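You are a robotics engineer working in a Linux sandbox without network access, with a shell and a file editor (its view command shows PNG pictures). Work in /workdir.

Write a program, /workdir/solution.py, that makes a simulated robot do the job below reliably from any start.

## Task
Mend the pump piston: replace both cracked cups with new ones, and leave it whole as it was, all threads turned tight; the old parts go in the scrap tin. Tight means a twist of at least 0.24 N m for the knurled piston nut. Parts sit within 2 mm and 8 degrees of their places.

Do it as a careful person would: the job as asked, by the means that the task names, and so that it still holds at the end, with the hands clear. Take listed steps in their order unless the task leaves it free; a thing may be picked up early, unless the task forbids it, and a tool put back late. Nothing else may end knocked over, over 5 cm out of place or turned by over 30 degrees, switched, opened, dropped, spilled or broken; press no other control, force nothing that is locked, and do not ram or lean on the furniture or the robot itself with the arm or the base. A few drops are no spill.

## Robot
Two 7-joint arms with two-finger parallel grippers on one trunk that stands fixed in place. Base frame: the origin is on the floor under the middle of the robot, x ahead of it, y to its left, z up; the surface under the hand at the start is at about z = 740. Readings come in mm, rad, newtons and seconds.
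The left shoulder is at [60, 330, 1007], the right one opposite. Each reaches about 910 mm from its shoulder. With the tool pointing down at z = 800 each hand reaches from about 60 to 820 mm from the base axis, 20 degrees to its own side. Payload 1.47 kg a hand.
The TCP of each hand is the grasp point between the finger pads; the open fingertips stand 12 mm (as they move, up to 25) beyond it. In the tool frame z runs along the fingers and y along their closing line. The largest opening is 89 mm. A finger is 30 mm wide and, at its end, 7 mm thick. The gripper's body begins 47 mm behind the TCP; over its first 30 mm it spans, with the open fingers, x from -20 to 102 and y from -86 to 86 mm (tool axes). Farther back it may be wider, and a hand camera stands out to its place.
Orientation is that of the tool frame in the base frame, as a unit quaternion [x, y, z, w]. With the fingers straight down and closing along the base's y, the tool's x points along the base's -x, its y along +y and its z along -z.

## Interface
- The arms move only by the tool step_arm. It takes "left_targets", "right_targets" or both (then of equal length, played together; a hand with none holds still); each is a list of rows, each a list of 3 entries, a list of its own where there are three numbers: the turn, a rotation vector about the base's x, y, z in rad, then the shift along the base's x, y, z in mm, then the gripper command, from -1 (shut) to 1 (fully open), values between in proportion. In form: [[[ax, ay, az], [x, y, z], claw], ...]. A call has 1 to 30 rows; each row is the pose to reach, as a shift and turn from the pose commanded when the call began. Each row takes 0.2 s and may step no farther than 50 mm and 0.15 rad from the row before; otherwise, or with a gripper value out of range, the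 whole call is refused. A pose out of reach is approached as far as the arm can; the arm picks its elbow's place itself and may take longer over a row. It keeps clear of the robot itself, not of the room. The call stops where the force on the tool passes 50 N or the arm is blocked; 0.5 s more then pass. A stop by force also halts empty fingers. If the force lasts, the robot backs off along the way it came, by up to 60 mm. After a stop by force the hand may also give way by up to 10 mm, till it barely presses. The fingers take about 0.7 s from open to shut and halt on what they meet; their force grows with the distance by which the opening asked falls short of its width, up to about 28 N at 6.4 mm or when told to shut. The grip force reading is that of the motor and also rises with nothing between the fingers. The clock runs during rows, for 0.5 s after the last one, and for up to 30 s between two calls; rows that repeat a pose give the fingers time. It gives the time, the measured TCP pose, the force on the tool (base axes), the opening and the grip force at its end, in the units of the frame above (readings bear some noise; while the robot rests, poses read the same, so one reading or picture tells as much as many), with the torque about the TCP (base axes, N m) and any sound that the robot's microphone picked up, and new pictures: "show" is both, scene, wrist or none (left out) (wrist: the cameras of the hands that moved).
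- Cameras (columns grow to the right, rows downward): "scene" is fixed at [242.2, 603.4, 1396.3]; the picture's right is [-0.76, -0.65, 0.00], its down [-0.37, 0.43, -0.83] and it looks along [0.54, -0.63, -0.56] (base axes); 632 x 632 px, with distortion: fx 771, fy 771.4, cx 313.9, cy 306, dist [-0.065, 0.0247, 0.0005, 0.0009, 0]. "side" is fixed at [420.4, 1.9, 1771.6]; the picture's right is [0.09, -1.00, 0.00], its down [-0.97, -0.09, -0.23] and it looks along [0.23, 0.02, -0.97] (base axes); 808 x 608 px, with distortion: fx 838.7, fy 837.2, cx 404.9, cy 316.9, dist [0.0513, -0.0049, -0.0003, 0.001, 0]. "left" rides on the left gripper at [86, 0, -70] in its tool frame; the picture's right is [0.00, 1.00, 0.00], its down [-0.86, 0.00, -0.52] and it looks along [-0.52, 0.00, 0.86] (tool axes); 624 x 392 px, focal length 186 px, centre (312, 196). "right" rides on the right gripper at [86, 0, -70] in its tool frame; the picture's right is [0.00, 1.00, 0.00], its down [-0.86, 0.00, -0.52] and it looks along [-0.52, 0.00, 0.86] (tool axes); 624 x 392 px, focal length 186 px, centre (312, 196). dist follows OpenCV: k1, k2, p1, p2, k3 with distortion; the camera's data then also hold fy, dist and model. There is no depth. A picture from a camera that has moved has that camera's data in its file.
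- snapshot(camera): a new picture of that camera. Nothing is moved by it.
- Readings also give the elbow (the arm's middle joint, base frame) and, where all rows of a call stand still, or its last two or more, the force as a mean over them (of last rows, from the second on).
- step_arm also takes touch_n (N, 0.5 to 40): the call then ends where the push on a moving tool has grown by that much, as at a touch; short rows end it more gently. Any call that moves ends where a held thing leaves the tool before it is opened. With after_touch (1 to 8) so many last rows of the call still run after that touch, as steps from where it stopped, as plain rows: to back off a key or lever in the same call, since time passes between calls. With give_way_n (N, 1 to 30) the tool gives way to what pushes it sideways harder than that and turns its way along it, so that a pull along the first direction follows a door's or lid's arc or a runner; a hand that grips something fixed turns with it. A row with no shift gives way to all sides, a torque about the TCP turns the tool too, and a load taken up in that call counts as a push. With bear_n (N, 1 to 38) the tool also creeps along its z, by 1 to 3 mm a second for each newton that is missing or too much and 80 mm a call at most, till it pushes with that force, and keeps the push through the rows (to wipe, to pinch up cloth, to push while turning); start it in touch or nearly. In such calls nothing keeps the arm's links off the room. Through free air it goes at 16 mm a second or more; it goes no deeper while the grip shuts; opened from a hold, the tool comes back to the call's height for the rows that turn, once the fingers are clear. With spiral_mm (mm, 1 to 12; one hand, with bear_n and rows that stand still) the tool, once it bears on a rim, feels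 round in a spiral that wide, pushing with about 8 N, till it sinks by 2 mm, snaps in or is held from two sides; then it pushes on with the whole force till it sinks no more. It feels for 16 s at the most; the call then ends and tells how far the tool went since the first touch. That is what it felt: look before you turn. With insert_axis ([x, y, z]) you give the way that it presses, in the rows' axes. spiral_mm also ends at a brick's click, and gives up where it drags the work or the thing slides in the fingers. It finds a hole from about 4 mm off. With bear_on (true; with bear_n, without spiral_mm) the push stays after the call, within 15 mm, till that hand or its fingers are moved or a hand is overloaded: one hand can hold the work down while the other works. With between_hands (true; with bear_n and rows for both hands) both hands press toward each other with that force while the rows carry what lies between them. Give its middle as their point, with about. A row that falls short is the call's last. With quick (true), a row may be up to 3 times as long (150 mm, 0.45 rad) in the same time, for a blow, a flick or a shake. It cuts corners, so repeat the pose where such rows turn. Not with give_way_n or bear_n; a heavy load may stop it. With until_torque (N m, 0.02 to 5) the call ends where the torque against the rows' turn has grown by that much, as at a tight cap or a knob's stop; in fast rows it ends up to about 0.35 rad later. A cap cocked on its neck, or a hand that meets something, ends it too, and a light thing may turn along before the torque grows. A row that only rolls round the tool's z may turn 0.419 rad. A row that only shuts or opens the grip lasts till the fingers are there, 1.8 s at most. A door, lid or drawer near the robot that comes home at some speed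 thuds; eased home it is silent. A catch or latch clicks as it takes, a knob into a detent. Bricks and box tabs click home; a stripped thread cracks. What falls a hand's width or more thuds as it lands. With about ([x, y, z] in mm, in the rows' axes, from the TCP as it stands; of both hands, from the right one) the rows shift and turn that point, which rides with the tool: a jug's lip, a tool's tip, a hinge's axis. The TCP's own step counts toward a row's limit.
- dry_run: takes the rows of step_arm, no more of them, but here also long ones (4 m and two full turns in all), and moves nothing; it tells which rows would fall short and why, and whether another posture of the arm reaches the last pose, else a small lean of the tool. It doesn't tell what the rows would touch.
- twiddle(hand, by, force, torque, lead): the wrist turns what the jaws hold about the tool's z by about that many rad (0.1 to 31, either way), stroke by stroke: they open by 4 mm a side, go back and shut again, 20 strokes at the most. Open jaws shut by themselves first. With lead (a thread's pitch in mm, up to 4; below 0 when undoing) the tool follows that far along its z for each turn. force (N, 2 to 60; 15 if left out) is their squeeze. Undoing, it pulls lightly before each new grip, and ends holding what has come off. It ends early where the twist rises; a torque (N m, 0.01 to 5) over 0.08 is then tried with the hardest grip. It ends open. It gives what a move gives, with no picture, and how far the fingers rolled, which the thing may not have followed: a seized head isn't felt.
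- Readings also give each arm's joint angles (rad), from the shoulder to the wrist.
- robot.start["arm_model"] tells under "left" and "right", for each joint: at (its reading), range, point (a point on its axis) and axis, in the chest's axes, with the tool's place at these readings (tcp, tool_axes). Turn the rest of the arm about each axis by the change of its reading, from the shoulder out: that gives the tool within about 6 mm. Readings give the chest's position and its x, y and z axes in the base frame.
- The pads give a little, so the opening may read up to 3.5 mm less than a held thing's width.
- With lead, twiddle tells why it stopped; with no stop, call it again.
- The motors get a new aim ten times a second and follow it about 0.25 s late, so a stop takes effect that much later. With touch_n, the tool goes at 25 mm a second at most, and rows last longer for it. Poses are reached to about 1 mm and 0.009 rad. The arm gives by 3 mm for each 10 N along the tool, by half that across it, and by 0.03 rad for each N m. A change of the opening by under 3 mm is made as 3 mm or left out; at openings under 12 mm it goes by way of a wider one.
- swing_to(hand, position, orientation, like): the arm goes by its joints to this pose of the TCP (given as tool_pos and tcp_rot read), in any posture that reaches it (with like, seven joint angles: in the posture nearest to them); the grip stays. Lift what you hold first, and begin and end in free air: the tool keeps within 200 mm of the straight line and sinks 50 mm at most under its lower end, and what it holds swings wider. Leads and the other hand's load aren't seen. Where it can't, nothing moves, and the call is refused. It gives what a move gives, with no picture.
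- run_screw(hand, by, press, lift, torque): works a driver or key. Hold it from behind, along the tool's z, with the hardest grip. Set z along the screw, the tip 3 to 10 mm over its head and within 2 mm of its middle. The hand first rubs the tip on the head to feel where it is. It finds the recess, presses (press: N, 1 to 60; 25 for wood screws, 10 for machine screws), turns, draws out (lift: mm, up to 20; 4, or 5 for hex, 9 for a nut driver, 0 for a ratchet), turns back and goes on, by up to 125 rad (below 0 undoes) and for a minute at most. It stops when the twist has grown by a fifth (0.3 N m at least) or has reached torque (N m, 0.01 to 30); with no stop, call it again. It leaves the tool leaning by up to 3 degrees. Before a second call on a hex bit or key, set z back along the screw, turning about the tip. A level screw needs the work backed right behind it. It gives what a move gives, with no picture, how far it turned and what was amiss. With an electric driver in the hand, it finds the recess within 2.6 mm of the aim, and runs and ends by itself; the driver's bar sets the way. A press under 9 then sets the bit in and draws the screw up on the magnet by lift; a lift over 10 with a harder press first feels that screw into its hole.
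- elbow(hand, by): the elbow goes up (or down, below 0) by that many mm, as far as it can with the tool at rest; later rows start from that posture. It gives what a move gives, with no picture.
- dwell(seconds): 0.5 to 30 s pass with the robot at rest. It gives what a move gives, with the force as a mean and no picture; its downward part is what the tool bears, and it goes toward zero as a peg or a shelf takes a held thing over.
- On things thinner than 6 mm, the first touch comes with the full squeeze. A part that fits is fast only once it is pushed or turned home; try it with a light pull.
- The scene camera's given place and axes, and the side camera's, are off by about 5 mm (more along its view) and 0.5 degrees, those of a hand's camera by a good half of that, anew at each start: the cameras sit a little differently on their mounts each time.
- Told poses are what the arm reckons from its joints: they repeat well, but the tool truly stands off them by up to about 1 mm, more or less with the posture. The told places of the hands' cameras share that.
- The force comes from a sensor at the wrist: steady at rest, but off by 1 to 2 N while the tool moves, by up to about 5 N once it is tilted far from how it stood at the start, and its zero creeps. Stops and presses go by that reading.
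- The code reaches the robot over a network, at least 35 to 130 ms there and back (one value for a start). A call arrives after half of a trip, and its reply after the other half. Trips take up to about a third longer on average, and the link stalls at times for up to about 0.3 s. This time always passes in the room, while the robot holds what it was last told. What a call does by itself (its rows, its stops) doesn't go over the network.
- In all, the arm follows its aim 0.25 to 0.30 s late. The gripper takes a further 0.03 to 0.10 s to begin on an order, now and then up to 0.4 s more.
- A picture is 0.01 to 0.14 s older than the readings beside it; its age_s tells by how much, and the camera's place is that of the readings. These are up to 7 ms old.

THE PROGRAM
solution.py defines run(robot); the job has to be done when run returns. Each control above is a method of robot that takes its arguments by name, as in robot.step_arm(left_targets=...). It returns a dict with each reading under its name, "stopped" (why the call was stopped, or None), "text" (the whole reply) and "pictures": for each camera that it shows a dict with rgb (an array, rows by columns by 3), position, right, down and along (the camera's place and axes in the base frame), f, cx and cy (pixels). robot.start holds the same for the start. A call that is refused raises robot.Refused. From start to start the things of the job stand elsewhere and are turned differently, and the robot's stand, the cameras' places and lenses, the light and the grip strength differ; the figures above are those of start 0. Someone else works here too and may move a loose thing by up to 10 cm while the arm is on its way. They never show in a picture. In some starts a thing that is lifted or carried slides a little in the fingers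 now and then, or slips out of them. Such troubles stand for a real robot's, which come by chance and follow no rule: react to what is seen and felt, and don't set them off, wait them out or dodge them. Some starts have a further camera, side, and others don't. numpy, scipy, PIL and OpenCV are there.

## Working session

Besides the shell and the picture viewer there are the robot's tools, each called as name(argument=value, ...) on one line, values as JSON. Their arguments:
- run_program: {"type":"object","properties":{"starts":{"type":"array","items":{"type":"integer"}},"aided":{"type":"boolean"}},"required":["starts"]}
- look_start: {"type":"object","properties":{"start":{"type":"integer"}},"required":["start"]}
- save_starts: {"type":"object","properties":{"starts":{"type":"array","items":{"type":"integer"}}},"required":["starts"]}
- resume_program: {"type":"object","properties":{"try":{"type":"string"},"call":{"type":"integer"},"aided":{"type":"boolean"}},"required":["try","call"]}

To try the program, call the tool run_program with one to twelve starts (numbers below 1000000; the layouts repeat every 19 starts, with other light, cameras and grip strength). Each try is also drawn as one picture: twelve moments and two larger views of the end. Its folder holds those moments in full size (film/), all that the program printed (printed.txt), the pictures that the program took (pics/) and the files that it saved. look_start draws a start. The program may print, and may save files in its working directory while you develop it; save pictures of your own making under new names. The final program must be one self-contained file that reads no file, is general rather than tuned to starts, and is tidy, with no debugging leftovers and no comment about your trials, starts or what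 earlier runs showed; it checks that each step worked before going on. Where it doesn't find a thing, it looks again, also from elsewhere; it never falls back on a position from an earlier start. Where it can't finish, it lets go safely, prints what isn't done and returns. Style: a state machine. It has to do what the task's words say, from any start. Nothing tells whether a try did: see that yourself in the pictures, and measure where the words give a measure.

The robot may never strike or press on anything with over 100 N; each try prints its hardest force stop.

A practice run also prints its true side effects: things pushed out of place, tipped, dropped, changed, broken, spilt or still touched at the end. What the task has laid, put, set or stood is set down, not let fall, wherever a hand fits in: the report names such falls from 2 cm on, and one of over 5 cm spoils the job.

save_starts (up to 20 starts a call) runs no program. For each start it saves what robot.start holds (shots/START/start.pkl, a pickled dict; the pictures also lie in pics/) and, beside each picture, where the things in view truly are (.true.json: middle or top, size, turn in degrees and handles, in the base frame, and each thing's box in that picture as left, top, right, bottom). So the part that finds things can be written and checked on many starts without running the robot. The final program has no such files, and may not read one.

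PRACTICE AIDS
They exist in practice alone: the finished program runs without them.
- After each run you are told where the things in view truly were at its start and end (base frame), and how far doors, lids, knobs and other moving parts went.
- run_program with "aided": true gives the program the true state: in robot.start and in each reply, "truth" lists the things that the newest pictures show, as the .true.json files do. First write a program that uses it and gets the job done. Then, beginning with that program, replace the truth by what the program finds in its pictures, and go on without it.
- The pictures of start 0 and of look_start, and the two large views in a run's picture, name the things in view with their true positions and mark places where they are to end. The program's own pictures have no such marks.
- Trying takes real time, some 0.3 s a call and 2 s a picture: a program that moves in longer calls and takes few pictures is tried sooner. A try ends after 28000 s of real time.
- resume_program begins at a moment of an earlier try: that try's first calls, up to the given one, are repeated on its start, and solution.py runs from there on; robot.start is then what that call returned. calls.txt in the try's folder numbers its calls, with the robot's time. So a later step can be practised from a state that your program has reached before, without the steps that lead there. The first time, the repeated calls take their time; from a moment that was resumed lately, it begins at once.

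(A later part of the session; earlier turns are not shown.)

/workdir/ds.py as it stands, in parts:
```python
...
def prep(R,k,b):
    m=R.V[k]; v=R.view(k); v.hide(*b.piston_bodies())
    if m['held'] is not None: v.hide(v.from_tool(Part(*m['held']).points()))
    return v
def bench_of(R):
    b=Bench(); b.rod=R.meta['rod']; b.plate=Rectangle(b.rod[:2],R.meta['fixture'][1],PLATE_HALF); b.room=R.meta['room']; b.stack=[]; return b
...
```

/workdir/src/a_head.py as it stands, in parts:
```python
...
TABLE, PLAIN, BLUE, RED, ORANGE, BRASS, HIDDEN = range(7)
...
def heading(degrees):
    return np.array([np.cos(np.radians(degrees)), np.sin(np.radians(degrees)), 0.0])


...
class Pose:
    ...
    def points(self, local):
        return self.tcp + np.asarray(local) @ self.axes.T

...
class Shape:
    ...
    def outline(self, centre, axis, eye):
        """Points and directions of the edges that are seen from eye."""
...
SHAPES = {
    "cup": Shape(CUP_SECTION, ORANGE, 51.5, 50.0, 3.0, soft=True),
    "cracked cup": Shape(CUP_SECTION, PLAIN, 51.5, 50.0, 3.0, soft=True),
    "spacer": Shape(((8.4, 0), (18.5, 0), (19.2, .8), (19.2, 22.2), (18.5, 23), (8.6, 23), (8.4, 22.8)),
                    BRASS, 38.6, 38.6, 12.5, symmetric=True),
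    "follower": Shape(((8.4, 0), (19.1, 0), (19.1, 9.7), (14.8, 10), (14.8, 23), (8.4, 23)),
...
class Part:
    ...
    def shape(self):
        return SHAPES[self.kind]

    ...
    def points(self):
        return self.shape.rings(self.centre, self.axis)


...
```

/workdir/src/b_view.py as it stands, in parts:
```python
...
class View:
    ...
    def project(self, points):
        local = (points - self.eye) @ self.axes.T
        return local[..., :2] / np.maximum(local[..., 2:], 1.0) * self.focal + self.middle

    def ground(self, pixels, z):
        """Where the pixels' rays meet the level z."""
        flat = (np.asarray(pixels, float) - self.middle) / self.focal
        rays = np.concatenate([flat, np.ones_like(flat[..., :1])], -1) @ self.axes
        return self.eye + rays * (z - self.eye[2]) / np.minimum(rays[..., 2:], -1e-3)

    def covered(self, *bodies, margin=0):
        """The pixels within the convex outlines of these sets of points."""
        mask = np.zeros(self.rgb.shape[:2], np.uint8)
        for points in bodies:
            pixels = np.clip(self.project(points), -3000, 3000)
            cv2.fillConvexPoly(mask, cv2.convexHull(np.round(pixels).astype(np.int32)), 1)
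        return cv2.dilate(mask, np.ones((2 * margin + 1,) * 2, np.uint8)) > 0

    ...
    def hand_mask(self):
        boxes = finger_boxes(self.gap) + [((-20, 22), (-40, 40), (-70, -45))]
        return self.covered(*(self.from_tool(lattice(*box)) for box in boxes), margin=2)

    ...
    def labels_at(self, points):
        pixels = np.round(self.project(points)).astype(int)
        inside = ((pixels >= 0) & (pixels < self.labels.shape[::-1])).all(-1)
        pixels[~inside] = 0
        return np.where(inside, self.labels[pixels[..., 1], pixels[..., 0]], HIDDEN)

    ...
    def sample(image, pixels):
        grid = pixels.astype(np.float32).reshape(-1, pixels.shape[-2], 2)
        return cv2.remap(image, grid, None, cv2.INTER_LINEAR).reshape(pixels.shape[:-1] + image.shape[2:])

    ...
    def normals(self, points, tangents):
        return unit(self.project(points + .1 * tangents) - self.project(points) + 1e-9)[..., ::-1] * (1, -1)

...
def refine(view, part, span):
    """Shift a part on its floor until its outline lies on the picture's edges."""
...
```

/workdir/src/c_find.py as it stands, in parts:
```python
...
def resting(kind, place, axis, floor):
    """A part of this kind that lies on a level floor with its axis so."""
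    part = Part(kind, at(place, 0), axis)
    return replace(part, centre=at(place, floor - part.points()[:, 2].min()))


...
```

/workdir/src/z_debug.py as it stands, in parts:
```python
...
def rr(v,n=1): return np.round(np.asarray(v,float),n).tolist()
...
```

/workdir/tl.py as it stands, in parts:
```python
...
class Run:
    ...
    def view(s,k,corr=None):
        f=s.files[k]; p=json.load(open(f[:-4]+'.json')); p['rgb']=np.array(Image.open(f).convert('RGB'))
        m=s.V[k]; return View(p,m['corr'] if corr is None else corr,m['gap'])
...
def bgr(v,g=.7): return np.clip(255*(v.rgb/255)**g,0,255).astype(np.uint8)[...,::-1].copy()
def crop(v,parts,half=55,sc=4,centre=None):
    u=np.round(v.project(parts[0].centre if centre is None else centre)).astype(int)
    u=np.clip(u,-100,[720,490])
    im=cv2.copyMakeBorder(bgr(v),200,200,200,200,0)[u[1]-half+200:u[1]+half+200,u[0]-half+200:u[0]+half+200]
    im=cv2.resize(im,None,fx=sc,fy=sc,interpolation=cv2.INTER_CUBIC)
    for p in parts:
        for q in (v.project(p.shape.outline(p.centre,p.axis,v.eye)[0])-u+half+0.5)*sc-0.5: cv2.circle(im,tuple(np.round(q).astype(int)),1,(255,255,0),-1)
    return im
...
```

View /workdir/o.png

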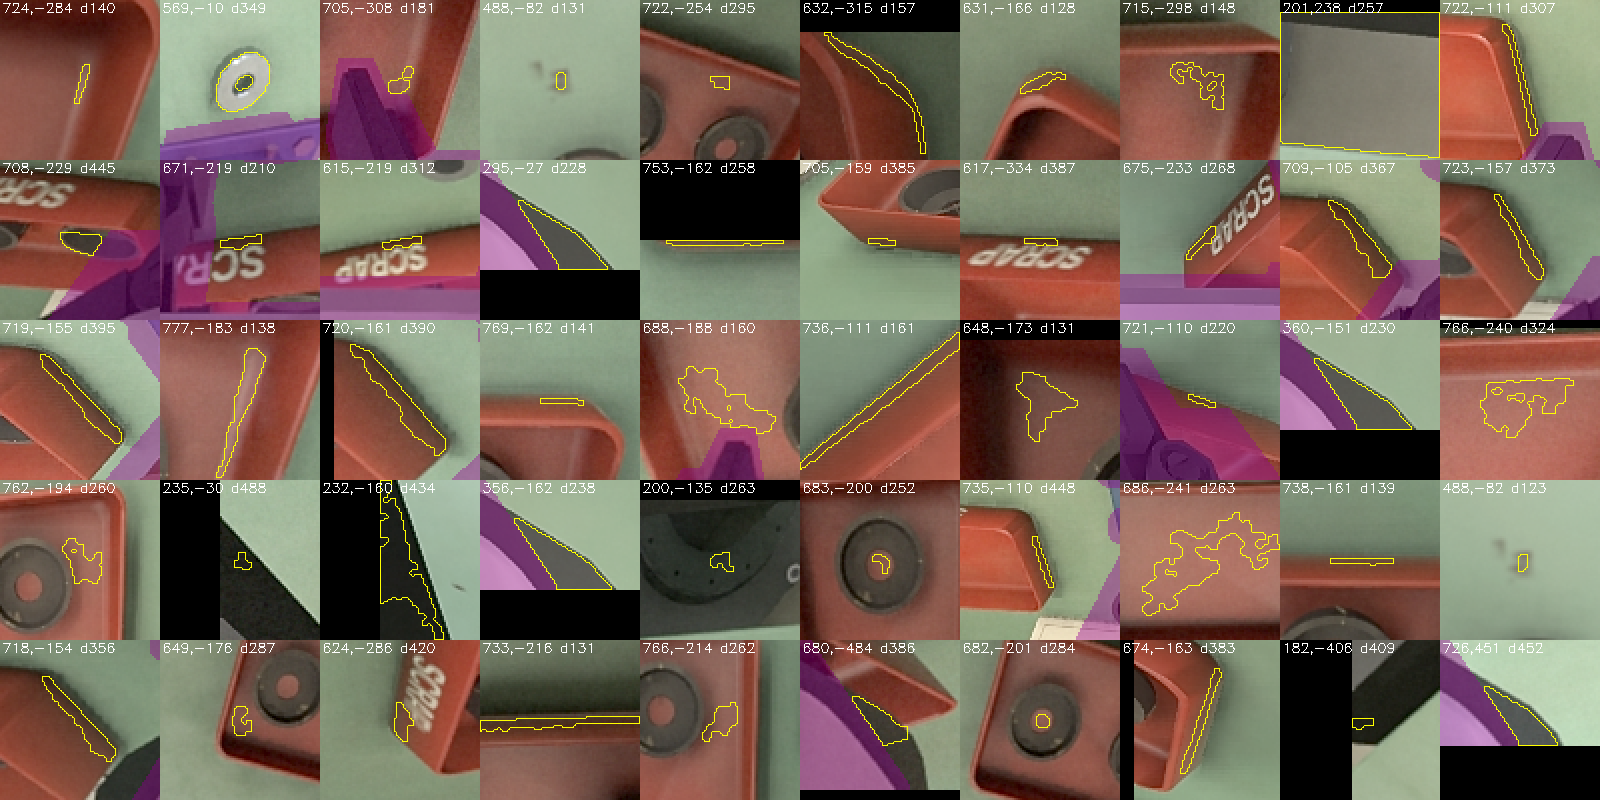

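```bash
cd /workdir && cat > ft.py <<'E'
from ds import *
import random
from scipy.spatial import cKDTree
LEAN={'follower':(0,-18),'cup':(13,),'cracked cup':(13,)}
def axis_of(az,el): return heading(az)*np.cos(np.radians(el))+Z*np.sin(np.radians(el))
def feats(v,p,pixels,border):
    pts,tan=p.shape.outline(p.centre,p.axis,v.eye); seen=v.labels_at(pts)!=HIDDEN
    if seen.mean()<.3: return None
    pts,n=pts[seen],v.normals(pts[seen],tan[seen]); px=v.project(pts)
    offs=np.array([0,-2.5,-1.7,1.7,2.5])[:,None,None]
    xx,xy,yy=np.moveaxis(v.sample(v.structure,px+offs*n),-1,0)
    ac=xx*n[:,0]**2+2*xy*n[:,0]*n[:,1]+yy*n[:,1]**2; al=np.sqrt(np.maximum(xx+yy-ac,0)); ac=np.sqrt(np.maximum(ac,0))
    lax=(ac[0]>.02)&(ac[0]>2.5*al[0]); ridge=np.minimum(ac[0]/(ac[1:].max(0)+1e-6),1)
    soft=np.clip(np.tanh((ac[0]-1.5*al[0])/.02),0,1)
    H=v.covered(p.points()); H1=v.covered(p.points(),margin=1); L=v.labels[H]; L=L[L!=HIDDEN]
    own=(PLAIN,) if p.shape.colour==PLAIN else (ORANGE,BRASS)
    d,i=cKDTree(px).query(border); dn=np.abs(((border-px[i])*n[i]).sum(1)); scale=186/np.linalg.norm(p.centre-v.eye)
    rec=np.mean(np.exp(-(dn/1.8)**2)*(d<3*scale+2.5)) if len(border) else 0
    return dict(lax=lax.mean(),ridge=(lax*ridge**2).mean(),soft=soft.mean(),softr=(soft*ridge**2).mean(),inside=H1[pixels[:,1],pixels[:,0]].mean(),fill=np.isin(L,own).mean() if len(L) else 0,rec=rec,seen=seen.mean(),
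        merit=(np.log1p(ac[0]/.05)-np.log1p(al[0]/.05)).mean(),brass=np.mean(v.labels[pixels[:,1],pixels[:,0]]==BRASS))
RS={}
def load(o):
    if o['d'] not in RS: RS[o['d']]=Run(o['d'])
    R=RS[o['d']]; return prep(R,o['k'],bench_of(R))
def one(o):
    v=load(o); pixels=o['pixels']; m=np.zeros(v.labels.shape,np.uint8); m[pixels[:,1],pixels[:,0]]=1
    b=(m>cv2.erode(m,cv2.getStructuringElement(cv2.MORPH_CROSS,(3,3))))&(cv2.dilate((v.labels==HIDDEN).astype(np.uint8),np.ones((5,5),np.uint8))==0)
    border=np.argwhere(b)[:,::-1].astype(float); out=[]
    def tryit(kind,ori_,axis,az=0,el=0):
        part=resting(kind,(0,0),axis,o['floor']); part.centre=v.ground(pixels.mean(0),part.centre[2]); e=v.covered(part.points()).sum()
        if not .2*e<len(pixels)<1.5*e: return
        f=refine(v,part,7 if len(pixels)>.7*e else 14); F=feats(v,f,pixels,border)
        if F: out.append(dict(F,kind=kind,ori=ori_,centre=f.centre,axis=axis,az=az,el=el))
    for kind in o['kinds']:
        sym=SHAPES[kind].symmetric
        tryit(kind,'up',Z)
        if not sym: tryit(kind,'down',-Z)
        for el in LEAN.get(kind,(0,)):
            for az in range(0,180 if sym else 360,15): tryit(kind,'side',axis_of(az,el),az,el)
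        S=[h for h in out if h['kind']==kind and h['ori']=='side']
        if S:
            h=max(S,key=lambda h:h['softr']*h['inside']**2)
            for da in (-5,5): tryit(kind,'side',axis_of(h['az']+da,h['el']),h['az']+da,h['el'])
    return dict(o,hyp=out)
if __name__=='__main__':
    O=pickle.load(open('ds.pkl','rb')); random.seed(0); random.shuffle(O)
    from collections import Counter
    C=Counter(); S=[]
    for o in O:
        key=(o['truth'][:2] if o['truth'] else None,o['dist']<200)
        if o['truth'] is None and (o['room']<20 or len(o['pixels'])*(o['dist']/186)**2<250): continue
        C[key]+=1
        if C[key]<=(45 if o['truth'] and key[1] else 70 if o['truth'] else 150): S.append(o)
    S.sort(key=lambda o:o['d']); print(len(S))
    pickle.dump(Pool(2).map(one,S,chunksize=8),open('ft.pkl','wb'))
E
time python ft.py
```

```text
908
real	7m14.116s
user	13m43.688s
sys	0m7.926s
```

```bash
cd /workdir && cat > an.py <<'E'
import pickle,numpy as np,sys
from collections import Counter,defaultdict
O=pickle.load(open('ft.pkl','rb'))
def right(o,h): t=o['truth']; return h['kind']==t[0] and h['ori']==t[1] and np.linalg.norm(h['centre'][:2]-t[2][:2])<9
def report(name,f,pen=dict(up=0,down=.0,side=.0),verbose=False):
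    R=defaultdict(lambda:[0,0,0]); gs=[]; ts=defaultdict(list); W=Counter()
    for o in O:
        H=o['hyp']
        if not H: continue
        sc=[f(h)-pen[h['ori']] for h in H]; b=H[int(np.argmax(sc))]
        if o['truth'] is None: gs.append(max(sc)); continue
        T=[h for h in H if right(o,h)]
        if not T or max(h['seen'] for h in T)<.85: continue
        key=('near' if o['dist']<200 else 'far',o['truth'][1]); R[key][0]+=1; R[key][1]+=not right(o,b)
        K=[(s,i) for i,(s,h) in enumerate(zip(sc,H)) if h['kind']==o['truth'][0]]; R[key][2]+=not right(o,H[max(K)[1]])
        ts[o['truth'][1]].append(max(f(h) for h in T))
        if not right(o,b): W[(key[0],o['truth'][:2],b['kind'],b['ori'])]+=1
    print(f'{name:28s}',' '.join(f'{k[0]}-{k[1]}:{v[1]}/{v[2]}/{v[0]}' for k,v in sorted(R.items())),'| ghost',np.percentile(gs,(75,90,97)).round(2),'| true',{k:np.percentile(v,(2,15,50)).round(2).tolist() for k,v in ts.items() if k!='down'})
    if verbose: print(W.most_common())
if __name__=='__main__':
    report('lax*in2',lambda h:h['lax']*h['inside']**2)
    report('ridge*in2',lambda h:h['ridge']*h['inside']**2)
    report('softr*in2',lambda h:h['softr']*h['inside']**2)
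    report('rec',lambda h:h['rec']*h['inside']**2)
    report('softr+rec',lambda h:(h['softr']+h['rec'])/2*h['inside']**2)
    report('softr+rec+fill',lambda h:(h['softr']+h['rec']+h['fill'])/3*h['inside']**2)
    report('(softr+fill)',lambda h:(h['softr']+h['fill'])/2*h['inside']**2)
    report('softr*rec*fill',lambda h:(h['softr']*h['rec'])**.5*h['fill']**.3*h['inside']**2,verbose=True)
    report('lax*rec*fill',lambda h:(h['lax']*h['rec'])**.5*h['fill']**.3*h['inside']**2)
E
python an.py
```

```text
lax*in2                      far-down:0/0/10 far-side:26/7/94 far-up:7/4/283 near-down:1/1/5 near-side:1/0/25 near-up:0/0/190 | ghost [0.78 0.86 0.89] | true {'up': [0.74, 0.83, 0.9], 'side': [0.35, 0.48, 0.58]}
ridge*in2                    far-down:0/0/10 far-side:9/4/94 far-up:1/1/283 near-down:1/1/5 near-side:1/0/25 near-up:0/0/190 | ghost [0.52 0.65 0.74] | true {'up': [0.55, 0.66, 0.75], 'side': [0.27, 0.41, 0.52]}
softr*in2                    far-down:0/0/10 far-side:3/3/94 far-up:1/1/283 near-down:1/1/5 near-side:1/0/25 near-up:0/0/190 | ghost [0.53 0.67 0.81] | true {'up': [0.6, 0.7, 0.78], 'side': [0.37, 0.55, 0.64]}
rec                          far-down:1/0/10 far-side:43/15/94 far-up:51/42/283 near-down:1/1/5 near-side:7/1/25 near-up:10/9/190 | ghost [0.8  0.91 0.94] | true {'up': [0.57, 0.68, 0.81], 'side': [0.6, 0.67, 0.78]}
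softr+rec                    far-down:0/0/10 far-side:6/3/94 far-up:4/3/283 near-down:1/1/5 near-side:1/0/25 near-up:0/0/190 | ghost [0.6  0.78 0.87] | true {'up': [0.64, 0.72, 0.79], 'side': [0.58, 0.63, 0.69]}
softr+rec+fill               far-down:0/0/10 far-side:6/1/94 far-up:1/1/283 near-down:1/1/5 near-side:1/0/25 near-up:0/0/190 | ghost [0.66 0.74 0.83] | true {'up': [0.68, 0.75, 0.8], 'side': [0.56, 0.6, 0.65]}
(softr+fill)                 far-down:0/0/10 far-side:13/0/94 far-up:2/2/283 near-down:1/1/5 near-side:1/0/25 near-up:0/0/190 | ghost [0.64 0.71 0.77] | true {'up': [0.64, 0.73, 0.81], 'side': [0.47, 0.51, 0.59]}
softr*rec*fill               far-down:0/0/10 far-side:3/1/94 far-up:2/2/283 near-down:1/1/5 near-side:1/0/25 near-up:0/0/190 | ghost [0.53 0.67 0.79] | true {'up': [0.59, 0.67, 0.74], 'side': [0.45, 0.52, 0.57]}
[(('far', ('follower', 'up'), 'follower', 'down'), 2), (('far', ('nut', 'side'), 'follower', 'side'), 1), (('far', ('follower', 'side'), 'nut', 'side'), 1), (('far', ('follower', 'side'), 'follower', 'up'), 1), (('near', ('follower', 'down'), 'follower', 'side'), 1), (('near', ('follower', 'side'), 'nut', 'side'), 1)]
lax*rec*fill                 far-down:0/0/10 far-side:13/7/94 far-up:1/1/283 near-down:1/1/5 near-side:1/0/25 near-up:0/0/190 | ghost [0.7  0.79 0.81] | true {'up': [0.63, 0.72, 0.8], 'side': [0.42, 0.48, 0.54]}
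```

```bash
cd /workdir && cat > t13.py <<'E'
from ft import *
from an import O,report,right
f=lambda h:h['softr']*h['inside']**2*min(1,h['fill']/.5)
report('A',f,verbose=True)
report('B',lambda h:h['softr']*h['inside']**2*h['fill']**.3,verbose=True)
report('C',lambda h:h['softr']*h['inside']**3*min(1,h['fill']/.5),dict(up=0,down=.03,side=.03),verbose=True)
ims=[]
def show(o,h,txt):
    v=load(o); im=crop(v,[Part(h['kind'],h['centre'],h['axis'])],half=40,sc=2); cv2.putText(im,txt,(2,12),0,.4,(255,255,255),1); cv2.putText(im,f"{h['kind'][:5]} {h['ori']} s{h['seen']:.1f} f{h['fill']:.1f}",(2,155),0,.4,(255,255,255),1); ims.append(im)
G=sorted([(max(map(f,o['hyp'])),i) for i,o in enumerate(O) if o['truth'] is None and o['hyp']],reverse=True)
for s,i in G[:60:2]: show(O[i],max(O[i]['hyp'],key=f),f'G {s:.2f}')
for o in O:
    T=[h for h in o['hyp'] if o['truth'] and right(o,h)]
    if T and max(h['seen'] for h in T)>=.85:
        b=max(o['hyp'],key=f); t=max(T,key=f)
        if not right(o,b): show(o,b,f"W {f(b):.2f} n{o['n']}"); show(o,t,f'T {f(t):.2f}')
        elif f(b)<.42: show(o,t,f'low {f(t):.2f}')
ims=ims[:60]; ims+=[ims[0]*0]*(-len(ims)%10)
cv2.imwrite('o.png',np.vstack([np.hstack(ims[i:i+10]) for i in range(0,len(ims),10)]))
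E
python t13.py
```

```text
A                            far-down:0/0/10 far-side:3/0/94 far-up:1/1/283 near-down:1/1/5 near-side:1/0/25 near-up:0/0/190 | ghost [0.53 0.66 0.81] | true {'up': [0.6, 0.7, 0.78], 'side': [0.37, 0.5, 0.61]}
[(('far', ('follower', 'side'), 'nut', 'side'), 3), (('far', ('cracked cup', 'up'), 'cracked cup', 'down'), 1), (('near', ('follower', 'down'), 'follower', 'side'), 1), (('near', ('follower', 'side'), 'nut', 'side'), 1)]
B                            far-down:0/0/10 far-side:5/0/94 far-up:1/1/283 near-down:1/1/5 near-side:1/0/25 near-up:0/0/190 | ghost [0.49 0.6  0.74] | true {'up': [0.56, 0.65, 0.74], 'side': [0.31, 0.45, 0.53]}
[(('far', ('follower', 'side'), 'nut', 'side'), 5), (('far', ('cracked cup', 'up'), 'cracked cup', 'down'), 1), (('near', ('follower', 'down'), 'follower', 'side'), 1), (('near', ('follower', 'side'), 'nut', 'up'), 1)]
C                            far-down:0/0/10 far-side:3/0/94 far-up:0/0/283 near-down:1/1/5 near-side:1/0/25 near-up:0/0/190 | ghost [0.5  0.66 0.81] | true {'up': [0.6, 0.7, 0.78], 'side': [0.37, 0.5, 0.61]}
[(('far', ('follower', 'side'), 'nut', 'side'), 3), (('near', ('follower', 'down'), 'follower', 'side'), 1), (('near', ('follower', 'side'), 'nut', 'side'), 1)]
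```

View /workdir/o.png

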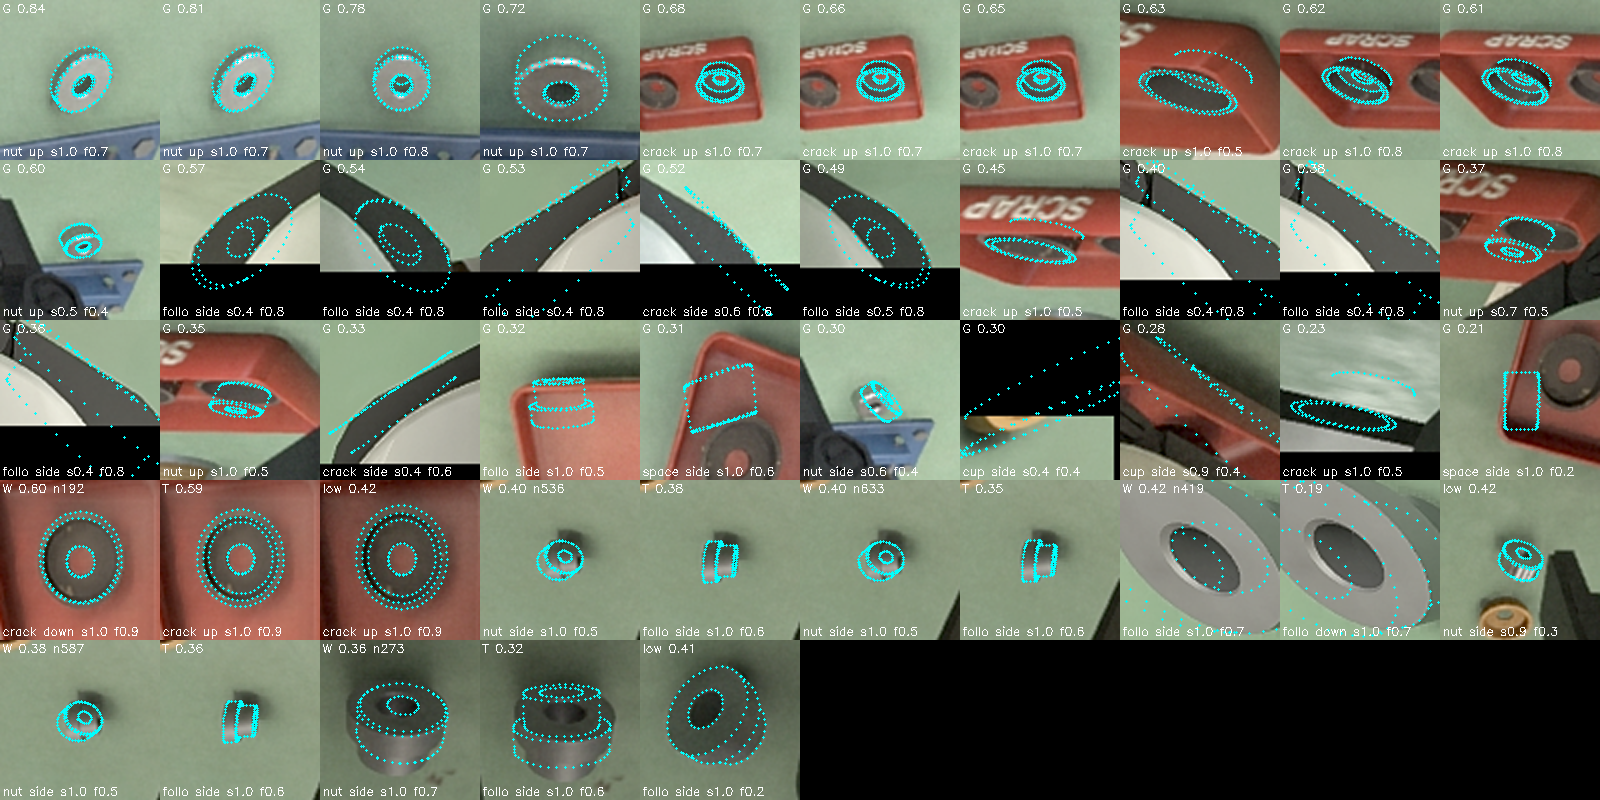

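```bash
cd /workdir && cat > t14.py <<'E'
from ft import *
from an import O,report,right
f=lambda h:h['softr']*h['inside']**2*min(1,h['fill']/.5)
ims=[]
for n in (273,466,536):
  for o in O:
    if o['n']==n and '012' in o['d'] and o['truth'] and o['truth'][0]=='follower':
        v=load(o); print(n,o['truth'],len(o['pixels']))
        H=sorted([h for h in o['hyp'] if h['kind']=='follower'],key=lambda h:-h['softr'])[:4]
        for h in H: print('   ',h['ori'],h['az'],h['el'],rr(h['centre']),{k:round(float(h[k]),2) for k in ('lax','soft','softr','inside','fill','rec','merit')})
        c=o['truth'][2]; ims.append(crop(v,[],half=40,sc=3,centre=c)); ims+=[crop(v,[Part(h['kind'],h['centre'],h['axis'])],half=40,sc=3,centre=c) for h in H]
        v.rgb=PAL[v.labels][...,::-1].astype(np.float32); ims.append(crop(v,[],half=40,sc=3,centre=c))
cv2.imwrite('o.png',np.vstack([np.hstack(ims[i:i+6]) for i in range(0,len(ims),6)]))
E
python t14.py
```

```text
273 ('follower', 'side', array([ 521., -224.,  759.]), 90) 801
    side 100 0 [521.7, -223.6, 759.1] {'lax': 0.78, 'soft': 0.84, 'softr': 0.8, 'inside': 1.0, 'fill': 0.63, 'rec': 0.55, 'merit': 0.84}
    side 105 0 [520.9, -223.6, 759.1] {'lax': 0.68, 'soft': 0.82, 'softr': 0.66, 'inside': 1.0, 'fill': 0.63, 'rec': 0.48, 'merit': 0.69}
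    side 110 0 [520.2, -223.4, 759.1] {'lax': 0.56, 'soft': 0.7, 'softr': 0.5, 'inside': 1.0, 'fill': 0.63, 'rec': 0.43, 'merit': 0.51}
    side 105 -18 [520.4, -220.7, 757.6] {'lax': 0.56, 'soft': 0.66, 'softr': 0.48, 'inside': 1.0, 'fill': 0.63, 'rec': 0.53, 'merit': 0.53}
273 ('follower', 'side', array([ 521., -224.,  759.]), 90) 371
    side 285 -18 [523.7, -229.0, 757.6] {'lax': 0.31, 'soft': 0.41, 'softr': 0.32, 'inside': 1.0, 'fill': 0.59, 'rec': 0.31, 'merit': 0.28}
    side 270 -18 [522.3, -229.3, 757.6] {'lax': 0.36, 'soft': 0.41, 'softr': 0.31, 'inside': 1.0, 'fill': 0.6, 'rec': 0.28, 'merit': 0.26}
    side 180 0 [531.2, -239.8, 759.1] {'lax': 0.26, 'soft': 0.36, 'softr': 0.31, 'inside': 0.95, 'fill': 0.34, 'rec': 0.32, 'merit': 0.24}
    side 240 -18 [520.9, -234.8, 757.6] {'lax': 0.19, 'soft': 0.35, 'softr': 0.3, 'inside': 1.0, 'fill': 0.47, 'rec': 0.15, 'merit': 0.24}
466 ('follower', 'side', array([420.,  -4., 757.]), 108) 1314
    side 275 -18 [419.0, -4.1, 757.6] {'lax': 0.82, 'soft': 0.87, 'softr': 0.79, 'inside': 1.0, 'fill': 0.77, 'rec': 0.51, 'merit': 0.81}
    side 270 -18 [418.3, -3.9, 757.6] {'lax': 0.72, 'soft': 0.8, 'softr': 0.62, 'inside': 1.0, 'fill': 0.77, 'rec': 0.61, 'merit': 0.65}
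    side 285 -18 [420.0, -3.0, 757.6] {'lax': 0.63, 'soft': 0.69, 'softr': 0.48, 'inside': 1.0, 'fill': 0.76, 'rec': 0.57, 'merit': 0.56}
    side 265 -18 [417.7, -4.5, 757.6] {'lax': 0.49, 'soft': 0.65, 'softr': 0.43, 'inside': 1.0, 'fill': 0.76, 'rec': 0.55, 'merit': 0.46}
536 ('follower', 'side', array([420.,  -4., 757.]), 108) 194
    side 165 -18 [429.9, -7.7, 757.6] {'lax': 0.42, 'soft': 0.54, 'softr': 0.47, 'inside': 0.82, 'fill': 0.33, 'rec': 0.58, 'merit': 0.39}
    side 165 0 [431.7, -6.7, 759.1] {'lax': 0.47, 'soft': 0.59, 'softr': 0.46, 'inside': 0.89, 'fill': 0.35, 'rec': 0.64, 'merit': 0.44}
    side 180 0 [431.7, -8.9, 759.1] {'lax': 0.42, 'soft': 0.56, 'softr': 0.44, 'inside': 0.86, 'fill': 0.34, 'rec': 0.56, 'merit': 0.36}
    side 210 -18 [429.8, -10.4, 757.6] {'lax': 0.38, 'soft': 0.56, 'softr': 0.44, 'inside': 0.86, 'fill': 0.36, 'rec': 0.53, 'merit': 0.35}
```

View /workdir/o.png

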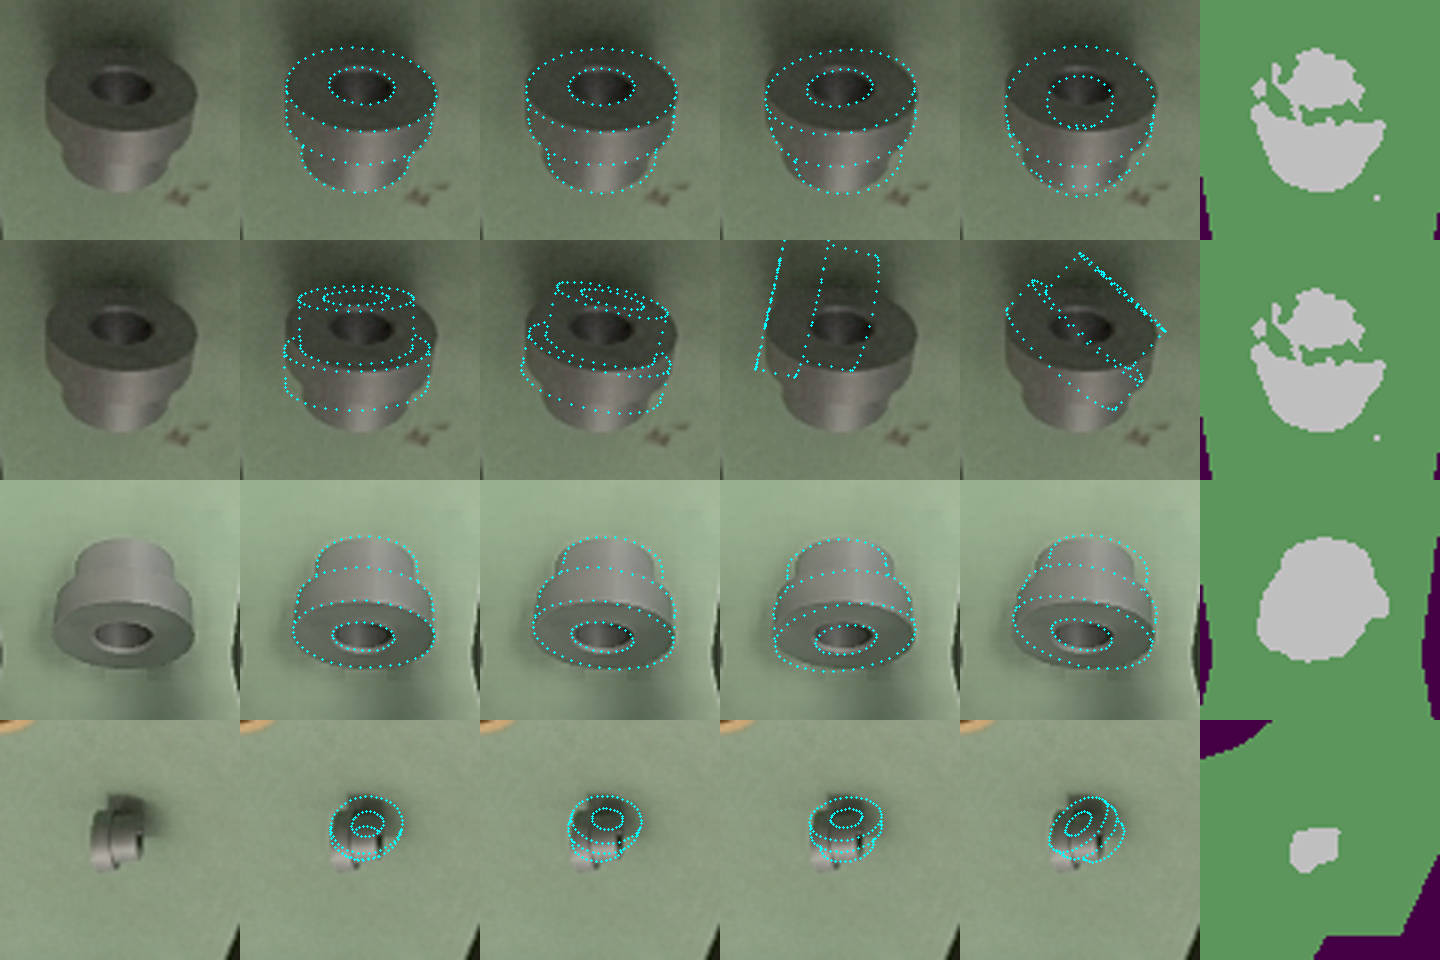

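```bash
cd /workdir && cat > t15.py <<'E'
from ds import *
O=pickle.load(open('ds.pkl','rb'))
from collections import Counter
C=Counter(); ex={}
for o in O:
    if o['truth'] is None and o['pixels'][:,1].max()>385 and len(o['pixels'])>100 and o['room']>20:
        R=Run(o['d']); g=round(R.V[o['k']]['gap']/4)*4; key=(g,tuple((o['pixels'].mean(0)/40).round().astype(int))); C[key]+=1; ex[key]=o
print(C.most_common(8)); ims=[]
for key,_ in C.most_common(4):
    o=ex[key]; v=Run(o['d']).view(o['k']); im=bgr(v); cv2.drawContours(im,cv2.findContours(v.hand_mask.astype(np.uint8),cv2.RETR_LIST,1)[0],-1,(0,255,255),1); ims.append(im[180:])
cv2.imwrite('o.png',np.vstack([np.hstack(ims[:2]),np.hstack(ims[2:4])]))
E
python t15.py
```

```text
[((48, (np.int64(13), np.int64(9))), 6), ((52, (np.int64(13), np.int64(9))), 5), ((52, (np.int64(2), np.int64(9))), 4), ((48, (np.int64(3), np.int64(9))), 3), ((40, (np.int64(2), np.int64(9))), 2), ((48, (np.int64(2), np.int64(10))), 1), ((48, (np.int64(2), np.int64(9))), 1), ((64, (np.int64(14), np.int64(10))), 1)]
```

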